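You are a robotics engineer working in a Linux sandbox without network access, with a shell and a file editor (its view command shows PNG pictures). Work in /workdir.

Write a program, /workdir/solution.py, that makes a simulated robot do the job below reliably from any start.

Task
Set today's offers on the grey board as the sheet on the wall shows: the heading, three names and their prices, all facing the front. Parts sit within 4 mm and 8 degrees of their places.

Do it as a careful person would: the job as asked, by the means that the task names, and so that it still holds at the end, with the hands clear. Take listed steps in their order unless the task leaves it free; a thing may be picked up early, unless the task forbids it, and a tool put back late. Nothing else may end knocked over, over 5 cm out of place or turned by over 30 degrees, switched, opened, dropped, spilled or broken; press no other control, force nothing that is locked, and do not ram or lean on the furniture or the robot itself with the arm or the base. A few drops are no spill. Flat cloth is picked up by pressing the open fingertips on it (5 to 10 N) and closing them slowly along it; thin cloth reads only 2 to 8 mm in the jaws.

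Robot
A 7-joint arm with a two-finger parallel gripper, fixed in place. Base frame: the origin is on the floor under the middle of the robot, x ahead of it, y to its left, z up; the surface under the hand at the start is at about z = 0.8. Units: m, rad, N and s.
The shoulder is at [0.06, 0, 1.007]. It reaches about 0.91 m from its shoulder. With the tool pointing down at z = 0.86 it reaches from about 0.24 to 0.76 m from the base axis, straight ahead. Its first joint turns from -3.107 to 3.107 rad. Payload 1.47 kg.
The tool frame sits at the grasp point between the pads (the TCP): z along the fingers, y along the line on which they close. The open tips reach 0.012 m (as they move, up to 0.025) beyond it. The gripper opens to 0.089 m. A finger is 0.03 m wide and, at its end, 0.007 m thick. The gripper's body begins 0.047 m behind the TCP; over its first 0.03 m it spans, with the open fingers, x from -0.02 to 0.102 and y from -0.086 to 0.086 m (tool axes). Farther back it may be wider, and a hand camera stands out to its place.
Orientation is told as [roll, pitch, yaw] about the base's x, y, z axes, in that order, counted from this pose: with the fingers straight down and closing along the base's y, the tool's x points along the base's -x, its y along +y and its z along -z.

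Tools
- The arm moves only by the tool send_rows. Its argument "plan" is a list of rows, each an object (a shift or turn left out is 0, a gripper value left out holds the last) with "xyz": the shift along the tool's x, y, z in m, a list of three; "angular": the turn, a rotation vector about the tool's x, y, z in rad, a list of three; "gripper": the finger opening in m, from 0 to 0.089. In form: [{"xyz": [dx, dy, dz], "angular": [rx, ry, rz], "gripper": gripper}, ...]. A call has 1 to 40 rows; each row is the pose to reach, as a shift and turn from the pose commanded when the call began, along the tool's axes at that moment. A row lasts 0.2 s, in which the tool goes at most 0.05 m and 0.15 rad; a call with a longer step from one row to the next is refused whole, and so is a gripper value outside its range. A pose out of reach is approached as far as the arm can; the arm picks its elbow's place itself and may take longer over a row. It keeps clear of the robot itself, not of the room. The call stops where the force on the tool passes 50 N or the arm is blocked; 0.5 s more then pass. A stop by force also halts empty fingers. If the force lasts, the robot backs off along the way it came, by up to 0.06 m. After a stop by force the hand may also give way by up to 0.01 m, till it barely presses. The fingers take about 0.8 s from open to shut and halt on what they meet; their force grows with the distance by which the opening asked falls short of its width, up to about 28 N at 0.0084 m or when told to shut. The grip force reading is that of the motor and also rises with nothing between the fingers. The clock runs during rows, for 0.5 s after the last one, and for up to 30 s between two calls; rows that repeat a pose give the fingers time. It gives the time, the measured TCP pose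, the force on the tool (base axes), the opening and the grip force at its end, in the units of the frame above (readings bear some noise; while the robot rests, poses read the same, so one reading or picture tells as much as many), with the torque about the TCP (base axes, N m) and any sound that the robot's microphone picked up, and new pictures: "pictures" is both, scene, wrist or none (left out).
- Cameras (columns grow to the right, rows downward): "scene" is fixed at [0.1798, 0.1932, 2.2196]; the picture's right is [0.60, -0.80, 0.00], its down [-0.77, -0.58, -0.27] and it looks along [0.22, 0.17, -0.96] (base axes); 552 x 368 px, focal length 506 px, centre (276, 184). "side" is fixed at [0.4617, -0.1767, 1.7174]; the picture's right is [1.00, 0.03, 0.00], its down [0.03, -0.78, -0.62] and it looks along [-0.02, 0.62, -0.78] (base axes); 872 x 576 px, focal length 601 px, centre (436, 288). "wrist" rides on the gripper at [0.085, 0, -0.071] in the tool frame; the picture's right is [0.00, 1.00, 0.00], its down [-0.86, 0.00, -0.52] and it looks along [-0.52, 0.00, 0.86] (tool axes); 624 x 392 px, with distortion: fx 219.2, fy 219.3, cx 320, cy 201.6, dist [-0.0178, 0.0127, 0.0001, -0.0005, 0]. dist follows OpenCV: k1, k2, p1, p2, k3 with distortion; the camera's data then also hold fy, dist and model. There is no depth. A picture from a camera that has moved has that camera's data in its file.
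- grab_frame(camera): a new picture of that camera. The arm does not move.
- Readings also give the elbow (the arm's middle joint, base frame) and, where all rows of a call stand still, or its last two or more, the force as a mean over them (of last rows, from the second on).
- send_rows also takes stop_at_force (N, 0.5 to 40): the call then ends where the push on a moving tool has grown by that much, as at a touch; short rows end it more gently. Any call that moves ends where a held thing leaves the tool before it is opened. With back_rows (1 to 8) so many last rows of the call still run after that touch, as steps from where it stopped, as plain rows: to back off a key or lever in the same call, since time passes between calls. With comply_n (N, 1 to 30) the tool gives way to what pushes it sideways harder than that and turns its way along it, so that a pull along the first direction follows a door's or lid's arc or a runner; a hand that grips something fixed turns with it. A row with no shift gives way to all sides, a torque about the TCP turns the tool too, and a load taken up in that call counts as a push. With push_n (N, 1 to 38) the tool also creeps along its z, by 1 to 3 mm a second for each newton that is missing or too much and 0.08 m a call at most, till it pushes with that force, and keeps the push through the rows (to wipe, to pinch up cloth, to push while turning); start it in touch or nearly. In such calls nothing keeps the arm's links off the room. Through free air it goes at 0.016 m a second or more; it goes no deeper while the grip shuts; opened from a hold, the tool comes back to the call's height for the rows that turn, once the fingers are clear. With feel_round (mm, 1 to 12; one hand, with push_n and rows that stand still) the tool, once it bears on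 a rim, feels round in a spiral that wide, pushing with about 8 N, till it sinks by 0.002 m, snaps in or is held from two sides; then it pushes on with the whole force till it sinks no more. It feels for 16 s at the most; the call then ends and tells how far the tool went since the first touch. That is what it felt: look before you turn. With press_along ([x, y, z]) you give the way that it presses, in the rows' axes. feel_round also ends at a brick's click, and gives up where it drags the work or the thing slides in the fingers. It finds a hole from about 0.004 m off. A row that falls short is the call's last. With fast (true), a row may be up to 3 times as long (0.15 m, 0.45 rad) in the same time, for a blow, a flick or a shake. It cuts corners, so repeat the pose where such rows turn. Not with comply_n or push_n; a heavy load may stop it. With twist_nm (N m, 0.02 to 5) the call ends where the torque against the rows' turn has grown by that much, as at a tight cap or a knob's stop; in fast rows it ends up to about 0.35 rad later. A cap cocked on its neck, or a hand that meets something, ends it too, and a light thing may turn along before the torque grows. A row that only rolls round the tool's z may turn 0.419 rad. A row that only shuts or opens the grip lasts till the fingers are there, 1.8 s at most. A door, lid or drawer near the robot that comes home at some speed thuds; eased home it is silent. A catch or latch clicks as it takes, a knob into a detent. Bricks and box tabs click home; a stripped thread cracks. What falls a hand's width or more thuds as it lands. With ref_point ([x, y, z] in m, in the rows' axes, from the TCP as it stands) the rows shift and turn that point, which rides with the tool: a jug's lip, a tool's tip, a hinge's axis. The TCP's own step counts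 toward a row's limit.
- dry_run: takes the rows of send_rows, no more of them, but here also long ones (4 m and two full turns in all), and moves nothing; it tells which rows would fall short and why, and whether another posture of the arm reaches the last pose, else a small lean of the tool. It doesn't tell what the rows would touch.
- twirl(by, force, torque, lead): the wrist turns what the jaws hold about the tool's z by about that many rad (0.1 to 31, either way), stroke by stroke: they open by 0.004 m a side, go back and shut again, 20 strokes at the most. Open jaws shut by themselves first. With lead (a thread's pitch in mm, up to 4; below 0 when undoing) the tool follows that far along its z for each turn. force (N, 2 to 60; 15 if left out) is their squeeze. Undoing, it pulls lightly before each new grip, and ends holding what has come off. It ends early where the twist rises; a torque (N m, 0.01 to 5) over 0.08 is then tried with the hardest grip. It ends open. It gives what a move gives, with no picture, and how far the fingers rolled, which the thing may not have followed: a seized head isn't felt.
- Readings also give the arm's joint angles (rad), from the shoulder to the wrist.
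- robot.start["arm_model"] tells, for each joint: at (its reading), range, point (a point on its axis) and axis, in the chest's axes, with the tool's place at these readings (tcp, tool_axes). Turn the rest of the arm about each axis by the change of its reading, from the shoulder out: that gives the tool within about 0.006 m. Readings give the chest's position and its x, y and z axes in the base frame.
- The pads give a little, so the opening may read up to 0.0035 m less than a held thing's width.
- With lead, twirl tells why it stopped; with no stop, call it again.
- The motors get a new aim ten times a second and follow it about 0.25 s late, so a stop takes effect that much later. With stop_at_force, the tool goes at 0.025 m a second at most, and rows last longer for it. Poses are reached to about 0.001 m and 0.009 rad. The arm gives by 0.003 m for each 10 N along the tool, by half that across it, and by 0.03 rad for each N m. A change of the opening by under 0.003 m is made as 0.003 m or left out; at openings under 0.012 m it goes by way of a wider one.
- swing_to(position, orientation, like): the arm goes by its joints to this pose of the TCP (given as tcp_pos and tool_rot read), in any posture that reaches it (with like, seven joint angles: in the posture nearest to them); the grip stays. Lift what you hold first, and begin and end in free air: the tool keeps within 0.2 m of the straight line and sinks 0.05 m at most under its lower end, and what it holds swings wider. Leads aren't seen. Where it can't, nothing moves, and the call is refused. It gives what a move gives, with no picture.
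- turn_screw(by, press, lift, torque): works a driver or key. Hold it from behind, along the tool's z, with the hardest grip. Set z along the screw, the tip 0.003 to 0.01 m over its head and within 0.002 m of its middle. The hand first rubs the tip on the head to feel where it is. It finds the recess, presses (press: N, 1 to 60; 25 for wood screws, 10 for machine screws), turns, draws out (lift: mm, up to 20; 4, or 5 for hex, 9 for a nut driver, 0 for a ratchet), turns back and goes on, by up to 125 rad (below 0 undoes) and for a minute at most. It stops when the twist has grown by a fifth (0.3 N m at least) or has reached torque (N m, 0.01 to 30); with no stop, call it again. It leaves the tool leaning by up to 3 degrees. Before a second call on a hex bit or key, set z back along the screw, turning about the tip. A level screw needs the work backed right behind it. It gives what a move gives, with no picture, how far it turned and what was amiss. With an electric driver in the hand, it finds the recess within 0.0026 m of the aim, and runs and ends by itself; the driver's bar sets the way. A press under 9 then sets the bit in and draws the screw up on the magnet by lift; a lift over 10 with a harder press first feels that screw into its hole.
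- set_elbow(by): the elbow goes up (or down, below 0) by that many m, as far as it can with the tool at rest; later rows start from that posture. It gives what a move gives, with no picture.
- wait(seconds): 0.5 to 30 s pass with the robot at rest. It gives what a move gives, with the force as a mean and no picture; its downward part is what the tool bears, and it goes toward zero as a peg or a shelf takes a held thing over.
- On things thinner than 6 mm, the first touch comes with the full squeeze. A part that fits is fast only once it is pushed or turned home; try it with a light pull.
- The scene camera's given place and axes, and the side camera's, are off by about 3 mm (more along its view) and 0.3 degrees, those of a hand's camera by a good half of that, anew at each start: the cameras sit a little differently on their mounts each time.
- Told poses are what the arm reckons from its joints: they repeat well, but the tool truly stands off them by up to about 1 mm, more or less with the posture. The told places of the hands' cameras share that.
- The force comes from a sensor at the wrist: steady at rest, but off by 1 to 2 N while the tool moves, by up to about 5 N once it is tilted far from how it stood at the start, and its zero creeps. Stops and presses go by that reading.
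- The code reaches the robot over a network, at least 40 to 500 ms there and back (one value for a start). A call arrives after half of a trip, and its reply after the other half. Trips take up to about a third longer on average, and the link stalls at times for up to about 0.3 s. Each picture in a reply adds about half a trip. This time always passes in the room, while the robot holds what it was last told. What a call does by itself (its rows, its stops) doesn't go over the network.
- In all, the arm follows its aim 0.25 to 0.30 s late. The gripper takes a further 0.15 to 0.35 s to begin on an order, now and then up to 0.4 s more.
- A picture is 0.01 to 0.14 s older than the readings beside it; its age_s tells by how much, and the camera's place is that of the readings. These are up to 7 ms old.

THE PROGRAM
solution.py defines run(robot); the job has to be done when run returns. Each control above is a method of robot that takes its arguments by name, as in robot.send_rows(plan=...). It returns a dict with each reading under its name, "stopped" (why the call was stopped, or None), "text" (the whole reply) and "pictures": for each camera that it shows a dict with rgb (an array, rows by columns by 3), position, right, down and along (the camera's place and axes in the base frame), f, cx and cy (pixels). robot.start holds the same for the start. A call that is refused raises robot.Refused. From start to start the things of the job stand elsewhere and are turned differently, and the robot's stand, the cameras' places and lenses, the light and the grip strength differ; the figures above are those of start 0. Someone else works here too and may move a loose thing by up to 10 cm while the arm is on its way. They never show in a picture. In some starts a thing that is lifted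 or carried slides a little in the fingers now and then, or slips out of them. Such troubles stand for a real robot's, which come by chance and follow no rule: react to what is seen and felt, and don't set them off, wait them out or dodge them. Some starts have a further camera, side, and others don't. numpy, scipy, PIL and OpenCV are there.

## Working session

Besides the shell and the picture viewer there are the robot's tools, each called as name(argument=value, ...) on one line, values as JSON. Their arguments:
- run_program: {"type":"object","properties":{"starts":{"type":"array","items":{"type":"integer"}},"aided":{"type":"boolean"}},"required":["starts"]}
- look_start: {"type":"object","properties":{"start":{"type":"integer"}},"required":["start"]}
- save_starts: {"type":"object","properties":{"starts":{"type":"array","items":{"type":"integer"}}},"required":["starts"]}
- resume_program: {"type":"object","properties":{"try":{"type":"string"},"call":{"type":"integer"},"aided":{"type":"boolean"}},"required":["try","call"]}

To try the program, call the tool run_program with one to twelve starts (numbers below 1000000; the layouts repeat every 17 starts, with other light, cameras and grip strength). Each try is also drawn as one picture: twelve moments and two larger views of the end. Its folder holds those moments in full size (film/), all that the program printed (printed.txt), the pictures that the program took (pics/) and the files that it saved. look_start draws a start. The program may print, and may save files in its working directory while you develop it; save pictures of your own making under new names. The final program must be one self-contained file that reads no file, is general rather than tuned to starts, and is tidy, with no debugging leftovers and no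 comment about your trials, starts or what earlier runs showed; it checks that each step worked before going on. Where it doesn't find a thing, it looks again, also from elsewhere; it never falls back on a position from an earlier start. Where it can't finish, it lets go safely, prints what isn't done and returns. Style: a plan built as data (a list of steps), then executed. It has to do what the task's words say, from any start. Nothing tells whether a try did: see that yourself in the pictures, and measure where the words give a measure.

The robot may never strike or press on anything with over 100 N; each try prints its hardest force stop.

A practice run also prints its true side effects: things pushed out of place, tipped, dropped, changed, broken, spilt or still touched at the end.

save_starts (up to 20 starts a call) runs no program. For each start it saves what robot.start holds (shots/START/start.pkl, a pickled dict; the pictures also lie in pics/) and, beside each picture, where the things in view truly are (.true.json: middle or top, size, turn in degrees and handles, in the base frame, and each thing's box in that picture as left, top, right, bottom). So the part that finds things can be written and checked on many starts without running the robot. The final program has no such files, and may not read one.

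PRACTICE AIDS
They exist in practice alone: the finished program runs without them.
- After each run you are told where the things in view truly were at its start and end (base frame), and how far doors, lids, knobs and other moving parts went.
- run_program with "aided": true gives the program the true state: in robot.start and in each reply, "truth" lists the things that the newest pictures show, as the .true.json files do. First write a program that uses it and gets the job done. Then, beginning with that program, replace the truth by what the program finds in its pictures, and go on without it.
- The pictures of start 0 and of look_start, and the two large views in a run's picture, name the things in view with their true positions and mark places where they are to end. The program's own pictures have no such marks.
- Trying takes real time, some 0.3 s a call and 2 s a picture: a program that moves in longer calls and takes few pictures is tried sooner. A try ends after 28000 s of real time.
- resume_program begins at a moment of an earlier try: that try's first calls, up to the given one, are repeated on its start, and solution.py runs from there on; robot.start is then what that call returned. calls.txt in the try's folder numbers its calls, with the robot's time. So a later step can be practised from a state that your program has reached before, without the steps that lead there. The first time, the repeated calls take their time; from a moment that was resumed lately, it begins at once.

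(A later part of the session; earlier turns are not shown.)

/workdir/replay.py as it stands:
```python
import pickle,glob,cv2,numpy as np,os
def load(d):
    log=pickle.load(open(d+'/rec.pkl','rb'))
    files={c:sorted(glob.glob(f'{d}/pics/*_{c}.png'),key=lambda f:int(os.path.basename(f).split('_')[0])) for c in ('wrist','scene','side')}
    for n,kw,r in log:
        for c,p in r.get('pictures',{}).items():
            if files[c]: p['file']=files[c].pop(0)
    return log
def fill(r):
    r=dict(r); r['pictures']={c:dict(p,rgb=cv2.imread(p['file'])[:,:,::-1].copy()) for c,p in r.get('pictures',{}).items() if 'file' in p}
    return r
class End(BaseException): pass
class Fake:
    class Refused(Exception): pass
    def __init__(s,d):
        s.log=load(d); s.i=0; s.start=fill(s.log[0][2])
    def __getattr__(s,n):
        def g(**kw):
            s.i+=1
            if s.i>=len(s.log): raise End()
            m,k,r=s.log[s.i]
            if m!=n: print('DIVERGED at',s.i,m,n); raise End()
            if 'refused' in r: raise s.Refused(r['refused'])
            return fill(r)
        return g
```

```bash
cd /workdir && awk -F'[][]' '$2>=215 && $2<=312' runs/017_start16/log.txt | cut -c1-200; awk -F'[][]' '$2>=353 && $2<=400' runs/017_start16/log.txt | cut -c1-200; ls runs/017_start16 runs/017_start16/film
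```

```text
[215] TESTDROP
[215] DROP 0.000 stopped in row 1: the held thing left the tool (test) [ 0.182 -0.04   0.186]
[220] rough 0.485 at [ 128 -131    4] up [-0.  1.  0.] err [-0.3  0.4  0.2] tilt 90
[224] close 0.354 at [ 127 -131    4] up [-0.  1.  0.] err [-0.4  0.3  0.2] tilt 90
[224] facing True at [ 127 -131    4] up [ 0. -1.  0.] err [-0.4  0.3  0.2] tilt 90
[227] drag [-33.941 -33.941   0.   ] [-44.954   0.      0.   ]
[229] touch [ 0.41  -0.284 -0.037] [-0.2, 0.5, 0.9]
[230] drawn [ 1.61  -1.046 -0.237] [0.9, 0.6, 4.0] None
[236] close 0.394 at [  95 -165    4] up [ 0. -1.  0.] err [ 0.  -0.2  0.2] tilt 90
[236] facing True at [  95 -165    4] up [ 0. -1.  0.] err [ 0.  -0.2  0.2] tilt 90
[239] grasp w30 m4 r-0 p52 up [0. 0. 1.] >p-38
[241] pick [ 1.158  0.384 15.148] [0.4, -0.5, 1.0]
[247] close 0.380 at [  94 -165    4] up [-0. -1.  0.] err [-0.3  0.   0.2] tilt 90
[247] facing True at [  94 -165    4] up [-0. -1.  0.] err [-0.3  0.   0.2] tilt 90
[250] grasp w30 m4 r0 p45 up [0. 0. 1.] >p-45
[252] pick [ 1.143 -0.3    4.869] [-0.1, 0.2, 0.3]
[258] close 0.370 at [  94 -165    4] up [ 0. -1.  0.] err [-0.3 -0.2  0.2] tilt 90
[258] facing True at [  94 -165    4] up [ 0. -1.  0.] err [-0.3 -0.2  0.2] tilt 90
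[262] grasp w30 m1 r-0 p52 up [0. 0. 1.] >p-38
[264] pick [ 1.357  0.69  15.048] [0.0, -0.3, 2.3]
[270] close 0.343 at [  95 -165    4] up [ 0. -1. -0.] err [ 0.1 -0.2  0.2] tilt 90
[270] facing True at [  95 -165    4] up [ 0. -1. -0.] err [ 0.1 -0.2  0.2] tilt 90
[275] grasp w30 m1 r-0 p45 up [0. 0. 1.] >p-45
[277] pick [ 1.267 -0.392  3.169] [0.3, -0.2, 0.6]
[283] close 0.367 at [  94 -165    4] up [-0. -1.  0.] err [-0.2  0.1  0.2] tilt 90
[283] facing True at [  94 -165    4] up [-0. -1.  0.] err [-0.2  0.1  0.2] tilt 90
[289] grasp w30 m4 r-0 p0 up [-0. -1. -0.] >p-0
[291] pick [0. 0. 0.] [0.1, 0.6, 0.9]
[292] closed 30.000 [0.1, 0.6, 1.0]
[295] put [ 0.569 -0.317  0.45 ] [-0.2, 0.6, 1.9] 30.000
[302] close 0.367 at [   0 -165    4] up [-0. -1. -0.] err [-0.8 -0.5  0.2] tilt 90
[302] facing True at [   0 -165    4] up [-0. -1. -0.] err [-0.8 -0.5  0.2] tilt 90
[304] grasp w30 m4 r0 p52 up [0. 0. 1.] >p-38
[306] pick [0. 0. 0.] [0.5, 0.7, 0.7]
[307] closed 30.000 [0.3, 0.7, 1.2]
[309] DROP 0.000 stopped in row 12: the held thing left the tool; the commanded pose is now the measured one [ 0.015 -0.167  0.059]
[353] TESTDROP
[353] DROP 0.000 stopped in row 1: the held thing left the tool (test) [ 0.062 -0.02   0.16 ]
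[358] rough 0.381 at [137 -36   4] up [-0.  1.  0.] err [-0.3  0.2  0.2] tilt 90
[362] close 0.345 at [137 -36   4] up [ 0.  1. -0.] err [-0.6 -0.   0.2] tilt 90
[362] facing False at [137 -36   4] up [-0.  1.  0.] err [-0.6 -0.   0.2] tilt 90
[364] grasp w48 m1 r0 p7 up [0. 1. 0.] >p8
[366] pick [0. 0. 0.] [-0.2, 1.2, 0.9]
[367] closed 48.000 [-0.1, 1.1, 0.8]
[370] put [-0.16  -0.16   0.681] [-0.1, 0.8, 1.3] 48.000
[377] close 0.399 at [   0 -166    4] up [ 0.  1. -0.] err [-0.7 -0.2  0.2] tilt 90
[377] facing False at [   0 -166    4] up [ 0.  1. -0.] err [-0.7 -0.2  0.2] tilt 90
[379] grasp w30 m1 r0 p45 up [0. 0. 1.] >p-45
[382] pick [ 0.423 -0.025  6.262] [-0.2, 0.5, 1.5]
[388] close 0.338 at [   0 -165    4] up [0. 1. 0.] err [-0.9  0.1  0.2] tilt 90
[388] facing False at [   0 -165    4] up [0. 1. 0.] err [-0.9  0.1  0.2] tilt 90
[391] grasp w30 m4 r0 p-0 up [0. 1. 0.] >p0
[393] pick [0. 0. 0.] [0.0, 1.2, 1.1]
[394] closed 30.000 [-0.2, 1.4, 1.3]
[398] put [ 0.469 -0.317 -0.15 ] [-0.6, 1.5, 1.9] 30.000
runs/017_start16:
calls.txt
cases.pkl
film
film.png
log.txt
pics
printed.txt
rec.pkl
solution.py

runs/017_start16/film:
00_0s.png
01_56s.png
02_102s.png
03_167s.png
04_284s.png
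05_465s.png
06_656s.png
07_913s.png
08_1143s.png
09_1426s.png
10_1674s.png
11_2044s.png
```

```bash
cd /workdir && python3 - <<'E'
from replay import load
import numpy as np
L=load('runs/017_start16')
for i in (240,241,252,264,277,380,381,382):
    n,kw,r=L[i]
    print(i,n,{k:v for k,v in kw.items() if k!='plan'},len(kw.get('plan',[])),r.get('stopped'),r.get('joint angles'),r.get('elbow'), r.get('tcp_pos'))
    print('   ',r['text'][:400].replace('\n',' | '))
E
```

```text
240 send_rows {'pictures': 'none'} 27 None [0.469, 0.272, 0.072, 2.232, -0.845, 1.286, 2.56] [0.174, 0.062, 1.2751] [0.4543, 0.0512, 0.8436]
    time_s: 942.1 | tcp_pos: [0.4543, 0.0512, 0.8436] | tool_rot: [-0.002, 0.904, 1.653] | ft_force: [0.2, -0.7, 4.0] | wrist_torque: [0.46, 0.04, 0.0] | opening: 0.0441 | grip_force: 0.1 | joint angles: [0.469, 0.272, 0.072, 2.232, -0.845, 1.286, 2.56] | elbow: [0.174, 0.062, 1.2751] | joints allow a turn about the tool's z of: [0.524, -5.585] | chest position: [-0.0, -0.0003, 1.0069] | chest axes: [[1.0, 0.0, 0.0], [0.0,
241 send_rows {'pictures': 'none', 'stop_at_force': 4} 1 stopped in row 1: the force on the tool changed by as much as was asked; the commanded pose now lies on the row's line, as far along as the tool got [0.469, 0.271, 0.072, 2.236, -0.845, 1.281, 2.56] [0.173, 0.061, 1.275] [0.4539, 0.0516, 0.8431]
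    time_s: 943.4 | tcp_pos: [0.4539, 0.0516, 0.8431] | tool_rot: [-0.004, 0.901, 1.653] | ft_force: [0.4, -0.5, 1.0] | wrist_torque: [0.12, 0.01, -0.02] | opening: 0.0441 | grip_force: 0.0 | joint angles: [0.469, 0.271, 0.072, 2.236, -0.845, 1.281, 2.56] | elbow: [0.173, 0.061, 1.275] | joints allow a turn about the tool's z of: [0.524, -5.585] | chest position: [-0.0, -0.0002, 1.0069] | chest axes: [[1.0, 0.0, 0.0], [0.0
252 send_rows {'pictures': 'none', 'stop_at_force': 4} 1 stopped in row 1: the force on the tool changed by as much as was asked; the commanded pose now lies on the row's line, as far along as the tool got [0.204, 0.234, 0.309, 2.278, -0.848, 1.199, 2.541] [0.1709, 0.0391, 1.2801] [0.453, 0.0573, 0.8341]
    time_s: 995.5 | tcp_pos: [0.453, 0.0573, 0.8341] | tool_rot: [-0.004, 0.785, 1.669] | ft_force: [-0.1, 0.2, 0.3] | wrist_torque: [0.01, -0.01, 0.02] | opening: 0.0435 | grip_force: 0.2 | joint angles: [0.204, 0.234, 0.309, 2.278, -0.848, 1.199, 2.541] | elbow: [0.1709, 0.0391, 1.2801] | joints allow a turn about the tool's z of: [0.524, -5.585] | chest position: [-0.0, -0.0002, 1.0069] | chest axes: [[1.0, 0.0, 0.0], [
264 send_rows {'pictures': 'none', 'stop_at_force': 4} 1 stopped in row 1: the force on the tool changed by as much as was asked; the commanded pose now lies on the row's line, as far along as the tool got [-0.033, 0.328, 0.602, 2.218, -0.949, 1.396, 2.635] [0.1958, 0.0251, 1.271] [0.454, 0.0522, 0.843]
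    time_s: 1047.4 | tcp_pos: [0.454, 0.0522, 0.843] | tool_rot: [0.0, 0.897, 1.651] | ft_force: [0.0, -0.3, 2.3] | wrist_torque: [0.25, 0.01, 0.02] | opening: 0.036 | grip_force: 0.0 | joint angles: [-0.033, 0.328, 0.602, 2.218, -0.949, 1.396, 2.635] | elbow: [0.1958, 0.0251, 1.271] | joints allow a turn about the tool's z of: [0.349, -5.76] | chest position: [-0.0, -0.0002, 1.0069] | chest axes: [[1.0, 0.0, 0.0], [0.0, 1
277 send_rows {'pictures': 'none', 'stop_at_force': 4} 1 stopped in row 1: the force on the tool changed by as much as was asked; the commanded pose now lies on the row's line, as far along as the tool got [-0.361, 0.374, 0.909, 2.243, -0.986, 1.36, 2.651] [0.203, -0.0101, 1.2679] [0.4537, 0.0568, 0.8324]
    time_s: 1100.5 | tcp_pos: [0.4537, 0.0568, 0.8324] | tool_rot: [-0.002, 0.78, 1.646] | ft_force: [0.3, -0.2, 0.6] | wrist_torque: [0.08, 0.02, -0.02] | opening: 0.0363 | grip_force: 0.0 | joint angles: [-0.361, 0.374, 0.909, 2.243, -0.986, 1.36, 2.651] | elbow: [0.203, -0.0101, 1.2679] | joints allow a turn about the tool's z of: [0.349, -5.934] | chest position: [-0.0, -0.0002, 1.0069] | chest axes: [[1.0, 0.0, 0.0], 
380 send_rows {'pictures': 'none'} 23 None [-0.159, -0.133, 0.71, 2.096, -0.274, 1.532, 2.429] [0.0658, 0.034, 1.303] [0.3922, 0.1236, 0.9901]
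    time_s: 1518.8 | tcp_pos: [0.3922, 0.1236, 0.9901] | tool_rot: [-0.002, 0.524, 1.307] | ft_force: [-0.2, 1.0, 0.4] | wrist_torque: [-0.12, -0.05, 0.04] | opening: 0.0363 | grip_force: 0.1 | joint angles: [-0.159, -0.133, 0.71, 2.096, -0.274, 1.532, 2.429] | elbow: [0.0658, 0.034, 1.303] | joints allow a turn about the tool's z of: [1.92, -5.411] | chest position: [-0.0, -0.0002, 1.0069] | chest axes: [[1.0, 0.0, 0.0], 
381 send_rows {'pictures': 'none'} 6 None [-0.016, 0.379, 0.712, 2.108, -0.627, 1.52, 2.869] [0.206, 0.0319, 1.2648] [0.3917, 0.1231, 0.8438]
    time_s: 1521.0 | tcp_pos: [0.3917, 0.1231, 0.8438] | tool_rot: [0.002, 0.785, 1.312] | ft_force: [-0.1, 0.6, 0.3] | wrist_torque: [-0.05, -0.03, 0.04] | opening: 0.0363 | grip_force: 0.0 | joint angles: [-0.016, 0.379, 0.712, 2.108, -0.627, 1.52, 2.869] | elbow: [0.206, 0.0319, 1.2648] | joints allow a turn about the tool's z of: [0.175, -6.283] | chest position: [-0.0, -0.0002, 1.0069] | chest axes: [[1.0, 0.0, 0.0], 
382 send_rows {'pictures': 'none', 'stop_at_force': 4} 1 stopped in row 1: the force on the tool changed by as much as was asked; the commanded pose now lies on the row's line, as far along as the tool got [-0.01, 0.391, 0.703, 2.115, -0.635, 1.501, 2.882] [0.209, 0.0321, 1.263] [0.392, 0.1238, 0.8362]
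    time_s: 1522.6 | tcp_pos: [0.392, 0.1238, 0.8362] | tool_rot: [-0.002, 0.781, 1.311] | ft_force: [-0.2, 0.5, 1.5] | wrist_torque: [0.01, -0.08, 0.04] | opening: 0.0363 | grip_force: 0.1 | joint angles: [-0.01, 0.391, 0.703, 2.115, -0.635, 1.501, 2.882] | elbow: [0.209, 0.0321, 1.263] | joints allow a turn about the tool's z of: [0.175, -6.283] | chest position: [-0.0, -0.0002, 1.0069] | chest axes: [[1.0, 0.0, 0.0], [0
```

View /workdir/runs/017_start16/film.png

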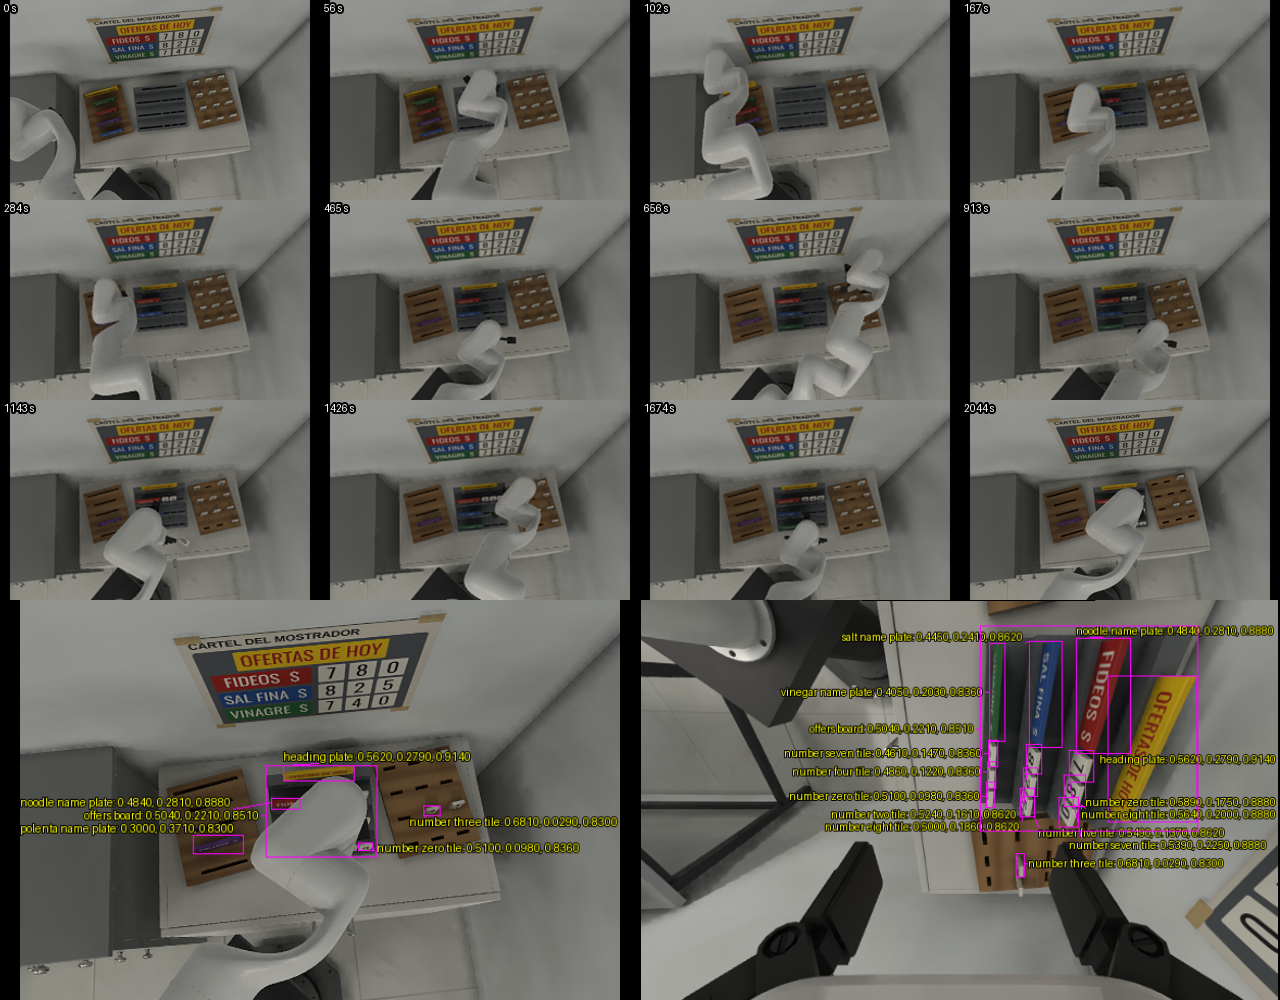

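```bash
cd /workdir && python3 - <<'E'
from replay import load
import numpy as np, glob
# every free-air move in the recorded runs that ended with a lever torque change: candidates of hand contact
for d in sorted(glob.glob('runs/01[3-7]_*')):
    try: L=load(d)
    except Exception as e: print(d,e); continue
    for i,(n,kw,r) in enumerate(L):
        if n!='send_rows' or 'refused' in r: continue
        if r['stopped'] and 'stop_at_force' not in kw and 'left the tool' not in r['stopped']:
            print(d,i,'STOP',r['stopped'][:90],r['ft_force'],r['wrist_torque'])
        elif np.linalg.norm(r['wrist_torque'])>0.3 or np.linalg.norm(r['ft_force'])>9:
            print(d,i,{k:v for k,v in kw.items() if k not in('plan','pictures')},r['ft_force'],r['wrist_torque'],r['tool_rot'],r['tcp_pos'],r['opening'])
E
```

```text
runs/013_start16 316 STOP stopped in row 3: it sank and bears again, or is held from two sides; the commanded pose i [-0.6, 0.3, 1.1] [-0.05, -0.03, 0.02]
runs/013_start16 490 {'stop_at_force': 15} [1.1, -1.4, 1.7] [-0.28, -0.09, -0.08] [-0.002, -0.005, -0.611] [0.2858, 0.3847, 0.8564] 0.0081
runs/013_start16 525 {} [-1.1, 1.8, 1.7] [-0.36, 0.04, -0.21] [-0.005, 0.92, -2.355] [0.3539, 0.0713, 0.8523] 0.03
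runs/013_start16 526 {'stop_at_force': 2.5} [-1.4, 2.1, 2.4] [-0.37, 0.02, -0.24] [-0.007, 0.92, -2.355] [0.354, 0.0718, 0.8445] 0.03
runs/013_start16 527 {} [-1.1, 1.8, 1.7] [-0.34, 0.03, -0.21] [-0.007, 0.92, -2.355] [0.354, 0.0718, 0.8445] 0.0441
runs/013_start16 528 {} [-1.3, 1.9, 1.5] [-0.34, -0.01, -0.24] [-0.007, 0.92, -2.356] [0.354, 0.0715, 0.8831] 0.0441
runs/013_start16 529 {} [-1.3, 2.1, 1.4] [-0.34, -0.01, -0.27] [-0.005, 0.915, -2.358] [0.3543, 0.0715, 0.9902] 0.0441
runs/013_start16 543 {} [-0.8, 1.8, 1.4] [-0.29, -0.12, 0.02] [0.0, -0.002, 1.19] [0.4, 0.0584, 0.9902] 0.0441
runs/013_start16 597 {'stop_at_force': 4} [0.0, 1.5, 0.8] [-0.26, -0.07, 0.15] [0.0, -0.787, 2.367] [0.4268, 0.065, 0.8395] 0.0219
runs/013_start16 598 {} [0.0, 1.5, 0.9] [-0.26, -0.08, 0.14] [-0.002, -0.787, 2.367] [0.427, 0.0649, 0.8398] 0.0081
runs/013_start16 623 {'stop_at_force': 4} [-0.5, 1.7, 1.0] [-0.29, -0.1, 0.04] [-0.003, -0.002, -0.78] [0.3449, 0.1183, 0.8258] 0.0219
runs/013_start16 637 {'stop_at_force': 4} [-0.1, 1.6, 1.2] [-0.29, -0.11, 0.13] [-0.004, -0.655, 2.371] [0.3491, 0.1126, 0.8511] 0.0219
runs/013_start16 638 {} [-0.2, 1.6, 0.9] [-0.28, -0.09, 0.13] [-0.003, -0.653, 2.372] [0.3492, 0.1126, 0.8512] 0.0081
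runs/013_start16 647 {} [-0.5, 1.6, 1.1] [-0.28, -0.1, 0.04] [-0.002, 0.0, -2.002] [0.3611, 0.1363, 0.9043] 0.0885
runs/013_start2 60 {} [-1.8, -0.9, 1.8] [-0.02, -0.36, -0.18] [0.0, 0.653, -0.911] [0.3494, 0.4863, 0.8612] 0.0621
runs/013_start2 61 {'stop_at_force': 4} [-1.9, -1.3, 2.8] [-0.05, -0.4, -0.22] [0.002, 0.646, -0.914] [0.3505, 0.4868, 0.8547] 0.0621
runs/013_start2 62 {'stop_at_force': 10} [-1.8, -1.3, 1.8] [0.02, -0.34, -0.19] [-0.009, 0.662, -0.922] [0.348, 0.486, 0.8609] 0.0621
runs/013_start2 63 {} [-1.9, -1.2, 1.6] [0.03, -0.32, -0.2] [-0.004, 0.66, -0.913] [0.3486, 0.4848, 0.9898] 0.0621
runs/013_start2 78 {} [-2.1, -1.5, 1.5] [0.02, -0.35, -0.27] [-0.007, 0.784, -0.933] [0.3352, 0.5304, 0.8603] 0.0621
runs/013_start2 79 {'stop_at_force': 4} [-2.8, -1.4, 1.9] [-0.02, -0.45, -0.32] [-0.007, 0.782, -0.935] [0.3352, 0.5303, 0.846] 0.0621
runs/013_start2 80 {} [-2.5, -1.4, 1.8] [-0.03, -0.43, -0.3] [-0.005, 0.782, -0.934] [0.3353, 0.5303, 0.8463] 0.048
runs/013_start2 81 {} [-2.6, -1.3, 1.4] [-0.02, -0.43, -0.3] [-0.005, 0.782, -0.934] [0.3349, 0.53, 0.8579] 0.048
runs/013_start2 82 {} [-1.0, 0.5, -3.2] [-0.23, -0.31, 0.03] [-0.002, -0.783, -0.784] [0.3707, 0.264, 0.8757] 0.048
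runs/013_start2 83 {'stop_at_force': 2.5} [-0.8, 0.3, -2.1] [-0.2, -0.28, 0.01] [-0.001, -0.784, -0.785] [0.3708, 0.2638, 0.8679] 0.048
runs/013_start2 84 {} [-0.6, 0.3, -2.6] [-0.2, -0.27, 0.02] [-0.001, -0.784, -0.785] [0.3703, 0.2632, 0.8678] 0.0621
runs/013_start2 85 {} [-0.8, 0.4, -3.0] [-0.26, -0.33, 0.01] [-0.002, -0.782, -0.785] [0.3707, 0.2636, 0.9455] 0.0621
runs/013_start2 86 {} [-0.8, 0.4, -2.8] [-0.24, -0.29, 0.02] [-0.002, -0.782, -0.785] [0.3706, 0.2636, 0.99] 0.0621
runs/013_start2 99 {} [-2.4, -1.6, 1.0] [0.04, -0.4, -0.29] [0.0, -0.784, 2.36] [0.3854, 0.2476, 0.8547] 0.0081
runs/013_start2 100 {'stop_at_force': 2.5} [-2.3, -1.6, 1.9] [0.03, -0.41, -0.28] [0.0, -0.784, 2.36] [0.3855, 0.2477, 0.8465] 0.0081
runs/013_start2 101 {} [-2.3, -1.5, 1.4] [0.04, -0.37, -0.27] [0.0, -0.784, 2.36] [0.3855, 0.2477, 0.8465] 0.0219
runs/013_start2 102 {} [-2.2, -1.6, 1.6] [0.05, -0.38, -0.29] [-0.002, -0.782, 2.36] [0.3858, 0.2474, 0.8852] 0.0219
runs/013_start2 103 {} [-2.5, -1.4, 1.4] [0.03, -0.39, -0.28] [-0.002, -0.782, 2.36] [0.3853, 0.247, 0.9903] 0.0219
runs/013_start2 152 {} [-1.4, 0.1, -3.6] [-0.3, -0.41, 0.08] [0.004, 0.914, 2.37] [0.3765, 0.2555, 0.8434] 0.0441
runs/013_start2 153 {'stop_at_force': 4} [-1.4, 0.3, -3.4] [-0.29, -0.42, 0.07] [0.004, 0.914, 2.37] [0.3762, 0.256, 0.8284] 0.0441
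runs/013_start2 154 {} [-1.2, 0.4, -3.4] [-0.31, -0.41, 0.05] [0.004, 0.914, 2.37] [0.3763, 0.2557, 0.8284] 0.03
runs/013_start2 155 {} [-1.1, 0.4, -3.8] [-0.34, -0.42, 0.04] [0.004, 0.914, 2.37] [0.3761, 0.2559, 0.8408] 0.03
runs/013_start2 156 {} [-1.7, -0.9, 1.2] [0.01, -0.3, -0.16] [-0.004, -0.656, 2.355] [0.4043, 0.2289, 0.8462] 0.03
runs/013_start2 157 {'stop_at_force': 2.5} [-1.7, -0.8, 1.6] [0.05, -0.29, -0.17] [-0.002, -0.656, 2.356] [0.4041, 0.2291, 0.8385] 0.03
runs/013_start2 158 {} [-1.8, -1.2, 1.1] [0.07, -0.3, -0.18] [-0.002, -0.656, 2.356] [0.4041, 0.2289, 0.8385] 0.0441
runs/013_start2 159 {} [-1.8, -1.2, 1.2] [0.05, -0.3, -0.19] [-0.004, -0.655, 2.356] [0.4043, 0.2283, 0.8861] 0.0441
runs/013_start2 226 {} [-3.2, -1.1, 1.7] [-0.05, -0.47, -0.36] [-0.005, 0.922, -0.785] [0.3952, 0.2371, 0.8431] 0.0441
runs/013_start2 227 {'stop_at_force': 4} [-2.8, -1.4, 1.5] [0.0, -0.42, -0.36] [-0.005, 0.922, -0.785] [0.3956, 0.2373, 0.8282] 0.0441
runs/013_start2 228 {} [-3.0, -1.4, 1.7] [-0.02, -0.45, -0.37] [-0.005, 0.92, -0.785] [0.3956, 0.2371, 0.8285] 0.03
runs/013_start2 229 {} [-3.1, -1.6, 1.3] [0.02, -0.44, -0.4] [-0.005, 0.92, -0.785] [0.3953, 0.237, 0.8399] 0.03
runs/013_start2 230 {} [-0.6, 0.9, -2.7] [-0.25, -0.23, -0.03] [-0.002, -0.656, -0.782] [0.3704, 0.2634, 0.8465] 0.03
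runs/013_start2 233 {} [-0.4, 0.7, -2.3] [-0.24, -0.22, -0.03] [-0.002, -0.653, -0.784] [0.3697, 0.2631, 0.884] 0.0441
runs/013_start2 249 STOP stopped in row 3: it sank and bears again, or is held from two sides; the commanded pose i [-0.5, -0.3, 0.2] [0.01, -0.06, 0.0]
runs/013_start2 261 STOP stopped in row 3: it sank and bears again, or is held from two sides; the commanded pose i [-0.1, -0.4, 0.7] [0.05, -0.04, 0.01]
runs/013_start2 316 STOP stopped in row 3: it sank and bears again, or is held from two sides; the commanded pose i [-0.3, -0.1, 0.3] [0.07, -0.05, 0.0]
runs/013_start2 338 STOP stopped in row 3: it sank and bears again, or is held from two sides; the commanded pose i [-0.2, -0.1, -0.3] [0.02, -0.05, -0.01]
runs/013_start4 199 STOP stopped in row 3: it sank and bears again, or is held from two sides; the commanded pose i [0.3, -0.3, 0.2] [0.02, 0.0, 0.0]
runs/013_start4 210 STOP stopped in row 3: it sank and bears again, or is held from two sides; the commanded pose i [0.2, -0.8, 0.2] [0.03, -0.05, -0.01]
runs/013_start8 7 {} [-1.0, -0.9, -1.3] [0.18, -0.29, 0.03] [-0.001, -0.845, 0.335] [0.4499, 0.3857, 1.2173] 0.0887
runs/013_start8 8 {} [-0.9, -0.6, -1.4] [0.15, -0.29, 0.02] [-0.009, -0.852, 0.339] [0.3516, 0.4552, 1.2377] 0.0887
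runs/013_start8 217 {} [-0.8, -0.5, -1.3] [0.17, -0.25, -0.06] [0.0, 0.915, -2.613] [0.4558, 0.1136, 0.8401] 0.0299
runs/013_start8 230 {} [-1.9, -0.3, -0.6] [-0.05, -0.27, 0.22] [0.003, 0.918, 2.286] [0.3444, 0.2951, 0.8431] 0.0367
runs/013_start8 231 {'stop_at_force': 4} [-1.9, -0.6, -0.8] [-0.05, -0.3, 0.23] [0.003, 0.918, 2.29] [0.3441, 0.2952, 0.8276] 0.0367
runs/013_start8 232 {} [-2.0, -0.6, -0.5] [-0.03, -0.3, 0.24] [0.004, 0.916, 2.29] [0.3441, 0.2952, 0.8277] 0.0299
runs/013_start8 233 {} [-1.9, -0.7, -0.7] [-0.03, -0.27, 0.23] [0.005, 0.916, 2.29] [0.3444, 0.2947, 0.8402] 0.0299
runs/013_start8 269 {} [-1.7, -0.5, -1.0] [-0.04, -0.29, 0.21] [0.0, 0.92, 2.356] [0.3396, 0.2931, 0.8435] 0.0082
runs/013_start8 270 {'stop_at_force': 2.5} [-1.6, -0.7, -0.6] [-0.02, -0.28, 0.2] [0.0, 0.92, 2.356] [0.3396, 0.2927, 0.8361] 0.0082
runs/013_start8 271 {} [-1.4, -0.7, -0.8] [-0.02, -0.26, 0.2] [0.002, 0.92, 2.356] [0.3396, 0.2926, 0.8361] 0.0221
runs/013_start8 272 {} [-1.8, -0.2, -1.2] [-0.11, -0.32, 0.17] [0.0, 0.92, 2.356] [0.3393, 0.2923, 0.8837] 0.0221
runs/013_start8 273 {} [-1.6, -0.5, -0.9] [-0.05, -0.29, 0.19] [0.001, 0.917, 2.356] [0.3397, 0.2919, 0.99] 0.0221
runs/013_start8 307 STOP stopped in row 3: it sank and bears again, or is held from two sides; the commanded pose i [-0.4, -0.6, 2.2] [-0.01, 0.0, 0.0]
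runs/013_start9 200 STOP stopped in row 3: it sank and bears again, or is held from two sides; the commanded pose i [0.0, 0.3, -0.5] [-0.07, 0.0, 0.0]
runs/013_start9 211 STOP stopped in row 3: it sank and bears again, or is held from two sides; the commanded pose i [-0.3, 0.1, 0.5] [-0.06, 0.0, -0.01]
runs/014_start102 38 {'stop_at_force': 5} [-1.5, -1.1, 3.6] [-0.23, -0.2, 0.09] [0.0, 0.0, -0.789] [0.4482, 0.4572, 0.9127] 0.0079
runs/014_start102 119 {'push_n': 8, 'feel_round': 3} [0.5, -4.8, 8.8] [-0.02, 0.06, -0.04] [-0.002, 0.012, 2.367] [0.5138, 0.3139, 0.886] 0.0079
runs/014_start102 130 STOP stopped in row 3: it sank and bears again, or is held from two sides; the commanded pose i [-0.1, -0.4, 0.4] [0.06, 0.01, 0.02]
runs/014_start103 149 STOP stopped in row 3: it sank and bears again, or is held from two sides; the commanded pose i [0.1, -0.5, 0.2] [0.03, -0.01, 0.0]
runs/014_start105 86 STOP stopped in row 3: it sank and bears again, or is held from two sides; the commanded pose i [0.0, -1.4, 0.8] [0.11, 0.0, 0.0]
runs/014_start105 115 STOP stopped in row 3: it sank and bears again, or is held from two sides; the commanded pose i [0.1, -1.0, 1.1] [0.12, -0.04, -0.01]
runs/014_start105 144 STOP stopped in row 3: it sank and bears again, or is held from two sides; the commanded pose i [-0.1, -1.2, 0.8] [0.17, 0.02, 0.0]
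runs/014_start105 155 STOP stopped in row 3: it sank and bears again, or is held from two sides; the commanded pose i [0.1, -1.4, 0.7] [0.2, 0.05, 0.01]
runs/014_start106 140 STOP stopped in row 3: it sank and bears again, or is held from two sides; the commanded pose i [-0.7, -0.8, 1.0] [-0.01, 0.03, -0.03]
runs/014_start107 65 {'push_n': 8, 'feel_round': 3} [4.5, -2.2, 7.5] [0.01, 0.07, 0.44] [0.007, -0.08, -0.799] [0.3646, 0.2411, 0.8835] 0.0083
runs/014_start107 66 {} [5.8, -0.8, -2.4] [-0.16, -0.29, 0.41] [0.004, -0.089, -0.805] [0.3623, 0.2399, 0.8882] 0.0083
runs/014_start107 67 {'stop_at_force': 4} [3.7, 0.0, -1.7] [-0.09, -0.12, 0.37] [0.004, -0.091, -0.801] [0.3623, 0.2403, 0.8885] 0.0083
runs/014_start107 71 STOP stopped in row 3: it sank and bears again, or is held from two sides; the commanded pose i [0.4, -0.5, 0.4] [-0.04, 0.0, 0.02]
runs/014_start107 77 STOP stopped in row 3: it sank and bears again, or is held from two sides; the commanded pose i [0.7, 0.1, -0.4] [0.05, 0.01, 0.01]
runs/014_start107 166 STOP stopped in row 3: it sank and bears again, or is held from two sides; the commanded pose i [0.2, -0.6, -0.3] [0.03, 0.0, 0.0]
runs/014_start107 225 STOP stopped in row 3: it sank and bears again, or is held from two sides; the commanded pose i [0.5, -0.1, -1.0] [0.01, 0.06, 0.01]
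runs/014_start108 118 STOP stopped in row 3: it sank and bears again, or is held from two sides; the commanded pose i [-0.5, 0.2, 1.6] [-0.05, 0.01, 0.0]
runs/014_start109 218 STOP stopped in row 3: it sank and bears again, or is held from two sides; the commanded pose i [-0.1, 0.4, 0.3] [-0.09, -0.01, 0.02]
runs/014_start110 29 {'stop_at_force': 5} [0.0, -1.3, 3.0] [0.24, 0.2, -0.07] [0.005, -0.002, -0.78] [0.5277, 0.4562, 0.9386] 0.0082
runs/014_start110 147 STOP stopped in row 3: it sank and bears again, or is held from two sides; the commanded pose i [0.5, -0.3, 0.3] [-0.01, -0.03, 0.0]
runs/014_start111 67 {'stop_at_force': 5} [-0.7, -1.3, 4.5] [0.18, 0.31, -0.02] [0.002, 0.004, -0.787] [0.4766, 0.3443, 0.8625] 0.008
runs/014_start113 112 STOP stopped in row 3: it sank and bears again, or is held from two sides; the commanded pose i [-0.2, 0.1, 0.6] [-0.06, -0.02, 0.0]
runs/014_start113 132 STOP stopped in row 3: it sank and bears again, or is held from two sides; the commanded pose i [0.3, -0.1, 0.2] [-0.03, 0.02, 0.0]
runs/014_start113 143 STOP stopped in row 3: it sank and bears again, or is held from two sides; the commanded pose i [0.5, 0.5, -0.1] [-0.08, 0.06, 0.0]
runs/014_start113 154 STOP stopped in row 3: it sank and bears again, or is held from two sides; the commanded pose i [-0.1, 0.3, 0.3] [-0.02, 0.0, 0.01]
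runs/015_start1 289 {'stop_at_force': 15} [1.5, -1.0, 0.3] [-0.11, -0.15, -0.24] [0.004, -0.005, -0.707] [0.2198, 0.5291, 0.8553] 0.0079
runs/015_start1 488 STOP stopped in row 3: it sank and bears again, or is held from two sides; the commanded pose i [1.0, 0.4, 0.6] [-0.05, 0.08, -0.01]
runs/015_start13 254 STOP stopped in row 3: it sank and bears again, or is held from two sides; the commanded pose i [-1.1, 0.6, -0.3] [-0.1, -0.11, 0.0]
runs/015_start16 539 {} [-0.7, 1.6, 0.8] [-0.28, -0.12, 0.03] [0.0, 0.0, 2.358] [0.43, 0.0328, 0.841] 0.0441
runs/015_start16 543 {} [-0.6, 1.6, 1.0] [-0.29, -0.1, 0.02] [0.0, 0.002, -2.002] [0.432, 0.0368, 0.8842] 0.0888
runs/015_start16 544 {} [-0.5, 1.6, 1.0] [-0.29, -0.1, 0.02] [0.002, 0.0, -0.434] [0.4263, 0.0354, 0.8834] 0.0888
runs/015_start7 81 {} [0.3, -2.6, 0.0] [0.26, 0.02, -0.25] [0.004, -0.915, -2.362] [0.296, 0.295, 0.9139] 0.048
runs/015_start7 82 {'stop_at_force': 2.5} [0.3, -2.5, 0.7] [0.29, 0.01, -0.25] [0.003, -0.916, -2.362] [0.2959, 0.2952, 0.9058] 0.048
runs/015_start7 83 {} [0.1, -2.4, 0.2] [0.23, 0.02, -0.23] [0.004, -0.916, -2.359] [0.296, 0.2952, 0.9058] 0.062
runs/015_start7 84 {} [0.1, -2.2, 0.3] [0.22, 0.01, -0.21] [0.004, -0.916, -2.359] [0.2958, 0.2949, 0.9444] 0.062
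runs/015_start7 85 {} [0.1, -2.6, 0.1] [0.24, 0.03, -0.24] [0.003, -0.915, -2.36] [0.2952, 0.2949, 0.9908] 0.062
runs/015_start7 95 {} [0.2, 1.2, 1.7] [-0.32, -0.15, 0.08] [0.002, -0.785, 2.354] [0.2797, 0.2824, 0.8533] 0.008
runs/015_start7 96 {'stop_at_force': 2.5} [0.3, 1.1, 2.3] [-0.3, -0.13, 0.09] [0.002, -0.784, 2.354] [0.2795, 0.2826, 0.8454] 0.008
runs/015_start7 97 {} [0.3, 1.3, 1.9] [-0.29, -0.11, 0.1] [0.002, -0.784, 2.354] [0.2795, 0.2826, 0.8453] 0.022
runs/015_start7 98 {} [-0.2, 1.2, 2.2] [-0.31, -0.18, 0.05] [0.0, -0.784, 2.354] [0.2793, 0.2825, 0.8841] 0.022
runs/015_start7 99 {} [-0.2, 1.5, 2.2] [-0.34, -0.17, 0.07] [0.0, -0.782, 2.355] [0.2796, 0.2814, 0.9902] 0.022
runs/015_start9 181 STOP stopped in row 3: it sank and bears again, or is held from two sides; the commanded pose i [0.0, 0.3, -0.4] [-0.08, 0.02, -0.01]
runs/016_start10 75 STOP stopped in row 3: it sank and bears again, or is held from two sides; the commanded pose i [-0.5, -0.3, 0.5] [0.0, -0.06, 0.0]
runs/016_start10 86 STOP stopped in row 3: it sank and bears again, or is held from two sides; the commanded pose i [-0.1, 0.4, 0.5] [0.04, -0.01, -0.01]
runs/016_start10 97 STOP stopped in row 3: it sank and bears again, or is held from two sides; the commanded pose i [-0.2, -0.1, 0.3] [0.0, 0.0, 0.01]
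runs/016_start10 145 STOP stopped in row 3: it sank and bears again, or is held from two sides; the commanded pose i [0.3, 0.0, 1.4] [-0.02, 0.03, 0.01]
runs/016_start10 161 STOP stopped in row 3: it sank and bears again, or is held from two sides; the commanded pose i [-0.3, 0.1, 1.2] [-0.01, 0.03, 0.02]
runs/016_start14 145 STOP stopped in row 3: it sank and bears again, or is held from two sides; the commanded pose i [0.3, -0.9, 0.5] [0.02, 0.03, 0.01]
runs/016_start15 194 {'stop_at_force': 5} [-0.4, -0.2, 4.0] [-0.34, -0.05, 0.03] [0.007, -0.001, -0.787] [0.3734, 0.3834, 0.8877] 0.0082
runs/016_start15 256 STOP stopped in row 3: it sank and bears again, or is held from two sides; the commanded pose i [1.0, 1.1, -0.1] [-0.17, 0.17, 0.01]
runs/016_start15 298 {'stop_at_force': 7} [-0.3, -1.1, 1.5] [-0.27, 0.16, -0.02] [0.004, -0.002, 2.361] [0.4393, 0.2406, 0.8607] 0.0082
runs/016_start15 385 {'stop_at_force': 5} [0.1, 0.5, 3.8] [-0.37, 0.03, -0.05] [0.0, 0.002, -0.782] [0.4126, 0.4219, 0.9138] 0.0082
runs/016_start16 25 {'stop_at_force': 5} [-0.8, -0.8, 3.3] [-0.25, -0.15, -0.1] [0.0, 0.0, -0.78] [0.562, 0.2795, 0.9397] 0.0081
runs/016_start16 385 {} [-0.1, 1.4, 1.0] [-0.3, -0.05, 0.05] [0.0, -0.658, 1.833] [0.3942, 0.0812, 0.8452] 0.03
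runs/016_start16 389 {} [0.0, 1.6, 1.0] [-0.3, -0.04, 0.06] [0.0, -0.653, 1.833] [0.3942, 0.0811, 0.9904] 0.0441
runs/016_start16 397 {'stop_at_force': 4} [-0.4, 1.5, 1.0] [-0.3, -0.09, 0.03] [-0.002, -0.656, 1.859] [0.3952, 0.0811, 0.8374] 0.0441
runs/016_start16 411 {} [0.0, 1.6, 1.2] [-0.32, -0.06, 0.08] [0.002, 0.922, -1.298] [0.4058, 0.0486, 0.8418] 0.0441
runs/016_start16 412 {'stop_at_force': 4} [-0.3, 1.4, 1.4] [-0.32, -0.09, 0.04] [0.0, 0.92, -1.298] [0.4057, 0.049, 0.8277] 0.0441
runs/016_start16 413 {} [-0.3, 1.5, 1.4] [-0.31, -0.08, 0.04] [0.002, 0.92, -1.298] [0.4056, 0.0491, 0.8279] 0.03
runs/016_start16 414 {} [-0.1, 1.9, 0.8] [-0.31, -0.06, 0.07] [0.002, 0.92, -1.298] [0.4055, 0.049, 0.8392] 0.03
runs/016_start16 416 {} [-0.2, 1.7, 0.9] [-0.33, -0.07, 0.05] [-0.003, -0.655, 1.839] [0.3943, 0.0813, 0.8458] 0.03
runs/016_start16 417 {'stop_at_force': 2.5} [-0.1, 1.6, 1.4] [-0.32, -0.07, 0.05] [-0.002, -0.653, 1.84] [0.394, 0.0823, 0.8377] 0.03
runs/016_start16 418 {} [-0.2, 1.6, 1.0] [-0.31, -0.07, 0.04] [-0.002, -0.653, 1.84] [0.3949, 0.0813, 0.8377] 0.0441
runs/016_start16 419 {} [-0.2, 1.7, 1.1] [-0.34, -0.08, 0.04] [-0.003, -0.653, 1.84] [0.3936, 0.0812, 0.8852] 0.0441
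runs/016_start16 420 {} [-0.3, 1.8, 0.8] [-0.31, -0.08, 0.03] [-0.003, -0.656, 1.836] [0.3936, 0.0811, 0.9901] 0.0441
runs/016_start16 443 {} [-0.6, 1.7, 0.7] [-0.28, -0.11, 0.03] [0.005, 0.0, 2.471] [0.659, 0.0046, 0.9011] 0.0201
runs/016_start16 447 {} [-0.9, 1.7, 1.5] [-0.28, -0.16, 0.01] [0.0, 0.0, 2.48] [0.7518, 0.0181, 0.92] 0.0081
runs/016_start16 449 {'stop_at_force': 4} [-0.7, 1.6, 1.0] [-0.28, -0.13, 0.03] [0.0, 0.002, 2.363] [0.5252, 0.1609, 0.9093] 0.0081
runs/016_start16 450 {'stop_at_force': 5} [-1.9, 1.7, 4.5] [-0.33, -0.08, 0.03] [-0.004, -0.007, 2.354] [0.5255, 0.1607, 0.8874] 0.0081
runs/016_start16 477 {'stop_at_force': 5} [-1.2, 1.7, 3.6] [-0.29, -0.11, 0.02] [0.002, -0.004, 2.361] [0.4863, 0.1222, 0.8625] 0.0081
runs/016_start16 491 STOP stopped in row 3: it sank and bears again, or is held from two sides; the commanded pose i [0.0, 0.8, 0.9] [-0.25, -0.08, 0.03]
runs/016_start3 175 STOP stopped in row 3: it sank and bears again, or is held from two sides; the commanded pose i [0.7, 0.4, 1.0] [-0.07, 0.13, 0.01]
runs/016_start6 276 STOP stopped in row 3: it sank and bears again, or is held from two sides; the commanded pose i [-0.3, 0.5, 1.2] [-0.09, -0.03, -0.02]
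runs/016_start6 296 STOP stopped in row 3: it sank and bears again, or is held from two sides; the commanded pose i [-0.1, -0.4, 1.5] [-0.07, -0.04, -0.02]
runs/016_start6 307 STOP stopped in row 3: it sank and bears again, or is held from two sides; the commanded pose i [0.1, -0.2, 0.4] [-0.11, -0.09, -0.03]
runs/017_start15 161 STOP stopped in row 3: it sank and bears again, or is held from two sides; the commanded pose i [0.3, 0.3, 1.7] [-0.06, 0.05, 0.01]
runs/017_start16 240 {} [0.2, -0.7, 4.0] [0.46, 0.04, 0.0] [-0.002, 0.904, 1.653] [0.4543, 0.0512, 0.8436] 0.0441
runs/017_start16 242 {'stop_at_force': 10} [1.0, -1.4, 3.9] [0.44, 0.04, -0.09] [0.006, 0.918, 1.655] [0.4528, 0.0505, 0.8443] 0.0441
runs/017_start16 263 {} [0.5, -0.9, 4.4] [0.51, 0.06, -0.02] [-0.005, 0.908, 1.644] [0.4538, 0.0521, 0.8441] 0.036
runs/017_start16 265 {'stop_at_force': 10} [1.0, -1.2, 5.3] [0.59, 0.07, -0.08] [-0.009, 0.918, 1.632] [0.4528, 0.0514, 0.8452] 0.036
runs/017_start16 409 {'stop_at_force': 4} [0.2, 1.5, 0.8] [-0.24, -0.07, 0.17] [-0.004, 0.92, -0.764] [0.396, 0.095, 0.8279] 0.0441
runs/017_start16 413 {} [-0.3, 1.5, 0.9] [-0.31, -0.08, 0.04] [0.007, -0.655, 1.833] [0.3929, 0.0809, 0.8455] 0.03
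runs/017_start16 415 {} [-0.5, 1.5, 1.1] [-0.31, -0.1, 0.02] [0.006, -0.653, 1.832] [0.3939, 0.0807, 0.8376] 0.0441
runs/017_start16 416 {} [-0.3, 1.8, 1.0] [-0.35, -0.09, 0.03] [0.006, -0.653, 1.832] [0.3932, 0.0806, 0.8851] 0.0441
runs/017_start16 417 {} [-0.5, 1.8, 0.8] [-0.32, -0.1, 0.02] [0.005, -0.656, 1.831] [0.3922, 0.0803, 0.9901] 0.0441
runs/017_start16 425 {'stop_at_force': 4} [-0.3, 1.5, 0.9] [-0.3, -0.07, 0.04] [0.0, -0.656, 1.84] [0.3942, 0.0823, 0.8369] 0.0435
runs/017_start16 426 {} [-0.2, 1.6, 1.1] [-0.31, -0.06, 0.05] [-0.002, -0.656, 1.84] [0.3942, 0.0822, 0.8372] 0.03
runs/017_start16 427 {} [-0.4, 1.6, 0.6] [-0.3, -0.07, 0.03] [-0.002, -0.656, 1.838] [0.3945, 0.0818, 0.8496] 0.03
runs/017_start16 433 {} [-0.5, 1.7, 0.9] [-0.29, -0.08, 0.02] [-0.004, 0.004, 0.613] [0.3964, 0.0589, 0.8839] 0.0888
runs/017_start16 439 {} [-0.1, 1.5, 1.1] [-0.31, -0.05, 0.08] [-0.007, 0.92, -1.309] [0.4047, 0.0501, 0.842] 0.0441
runs/017_start16 441 {} [-0.5, 1.7, 1.3] [-0.32, -0.08, 0.05] [-0.007, 0.916, -1.311] [0.4043, 0.0505, 0.8276] 0.03
runs/017_start16 442 {} [-0.4, 1.8, 0.9] [-0.32, -0.07, 0.05] [-0.007, 0.916, -1.311] [0.4045, 0.0501, 0.84] 0.03
runs/017_start16 444 {} [-0.3, 1.4, 0.8] [-0.3, -0.08, 0.04] [0.002, -0.659, 1.834] [0.3933, 0.0813, 0.8455] 0.03
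runs/017_start16 445 {'stop_at_force': 2.5} [-0.4, 0.8, 1.8] [-0.3, -0.09, 0.03] [0.002, -0.658, 1.834] [0.3934, 0.0806, 0.8369] 0.03
runs/017_start16 446 {} [-0.4, 1.5, 1.0] [-0.31, -0.09, 0.03] [0.002, -0.658, 1.834] [0.3933, 0.0808, 0.8369] 0.0441
runs/017_start16 447 {} [-0.6, 1.5, 1.0] [-0.31, -0.1, 0.01] [0.0, -0.656, 1.832] [0.3934, 0.0815, 0.885] 0.0441
runs/017_start16 448 {} [-0.3, 1.6, 1.1] [-0.31, -0.07, 0.04] [0.0, -0.654, 1.833] [0.3926, 0.0812, 0.9906] 0.0441
runs/017_start16 468 {} [-0.7, 1.6, 0.8] [-0.27, -0.13, 0.03] [0.0, 0.003, 2.475] [0.7523, 0.0186, 0.8552] 0.0081
runs/017_start16 474 STOP stopped in row 3: it sank and bears again, or is held from two sides; the commanded pose i [-0.5, 1.7, 1.0] [-0.28, -0.12, 0.02]
runs/017_start16 475 {} [-0.7, 1.7, 0.9] [-0.3, -0.1, 0.02] [-0.023, 0.0, 2.361] [0.5239, 0.1599, 0.8905] 0.0201
runs/017_start16 485 STOP stopped in row 3: it sank and bears again, or is held from two sides; the commanded pose i [-0.5, 1.3, 1.2] [-0.25, -0.09, 0.03]
runs/017_start16 487 {} [-0.6, 1.9, 0.8] [-0.3, -0.1, 0.03] [0.003, -0.005, 2.358] [0.55, 0.1375, 0.9328] 0.0201
runs/017_start16 488 {} [-0.6, 1.6, 0.9] [-0.28, -0.11, 0.03] [0.002, 0.004, 2.48] [0.6105, 0.0465, 0.9009] 0.024
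runs/017_start16 489 {'stop_at_force': 4} [-0.7, 1.6, 1.0] [-0.28, -0.12, 0.04] [0.0, -0.004, 2.471] [0.6107, 0.0466, 0.8556] 0.024
runs/017_start16 506 {} [-0.6, 1.9, 1.3] [-0.28, -0.11, 0.04] [0.002, -0.005, 2.354] [0.4863, 0.1221, 0.9066] 0.0201
runs/017_start16 519 STOP stopped in row 3: it sank and bears again, or is held from two sides; the commanded pose i [-0.6, 1.5, 1.9] [-0.27, -0.07, 0.02]
runs/017_start16 525 {'stop_at_force': 15} [-1.3, 0.3, 1.1] [-0.3, -0.11, 0.02] [0.004, -0.003, 2.48] [0.682, 0.0281, 0.8559] 0.0081
runs/017_start16 528 {} [-1.0, 1.6, 1.5] [-0.31, -0.11, -0.07] [-0.002, -0.354, 0.792] [0.4776, 0.1228, 0.9528] 0.0888
runs/017_start16 529 {} [-1.0, 1.7, 1.4] [-0.32, -0.11, -0.06] [0.0, -0.347, 0.902] [0.4708, 0.2594, 1.0036] 0.0888
runs/017_start2 73 {} [-2.5, -1.4, 2.2] [-0.04, -0.46, -0.3] [-0.009, -0.808, 2.355] [0.584, 0.3204, 0.9456] 0.0219
runs/017_start2 74 {'stop_at_force': 4} [-2.5, -1.3, 1.9] [-0.02, -0.43, -0.29] [-0.005, -0.808, 2.351] [0.5838, 0.3195, 0.9061] 0.0219
runs/017_start2 75 {} [-2.5, -1.1, 1.8] [-0.03, -0.41, -0.27] [-0.005, -0.808, 2.351] [0.5839, 0.3194, 0.9063] 0.0081
runs/017_start2 76 {} [-2.7, -1.5, 1.5] [0.01, -0.44, -0.32] [-0.005, -0.808, 2.351] [0.5834, 0.3197, 0.9183] 0.0081
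runs/017_start2 77 {} [-1.0, 0.6, -2.7] [-0.24, -0.3, 0.02] [0.003, 0.789, 2.356] [0.3782, 0.255, 0.8452] 0.0081
runs/017_start2 78 {'stop_at_force': 2.5} [-1.2, 0.7, -1.9] [-0.23, -0.3, 0.02] [0.003, 0.789, 2.356] [0.3782, 0.2553, 0.838] 0.0081
runs/017_start2 79 {} [-0.8, 0.3, -2.5] [-0.2, -0.27, 0.02] [0.003, 0.789, 2.356] [0.3782, 0.2552, 0.838] 0.0219
runs/017_start2 80 {} [-0.7, 0.4, -3.0] [-0.25, -0.31, 0.0] [0.003, 0.787, 2.356] [0.3781, 0.255, 0.8851] 0.0219
runs/017_start2 81 {} [-1.0, 0.2, -2.5] [-0.21, -0.31, 0.04] [0.003, 0.786, 2.356] [0.3777, 0.255, 0.9908] 0.0219
runs/017_start2 148 STOP stopped in row 3: it sank and bears again, or is held from two sides; the commanded pose i [0.6, -0.7, 0.9] [-0.03, 0.01, -0.01]
runs/017_start2 160 STOP stopped in row 3: it sank and bears again, or is held from two sides; the commanded pose i [0.3, -0.2, -0.1] [-0.03, 0.01, -0.01]
runs/017_start2 172 STOP stopped in row 3: it sank and bears again, or is held from two sides; the commanded pose i [-0.3, -0.3, 0.2] [0.01, -0.05, -0.01]
runs/017_start2 194 STOP stopped in row 3: it sank and bears again, or is held from two sides; the commanded pose i [-0.2, -0.1, 0.6] [0.0, 0.01, 0.0]
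runs/017_start9 269 STOP stopped in row 3: it sank and bears again, or is held from two sides; the commanded pose i [0.3, 0.2, 0.2] [-0.02, -0.02, -0.01]
```

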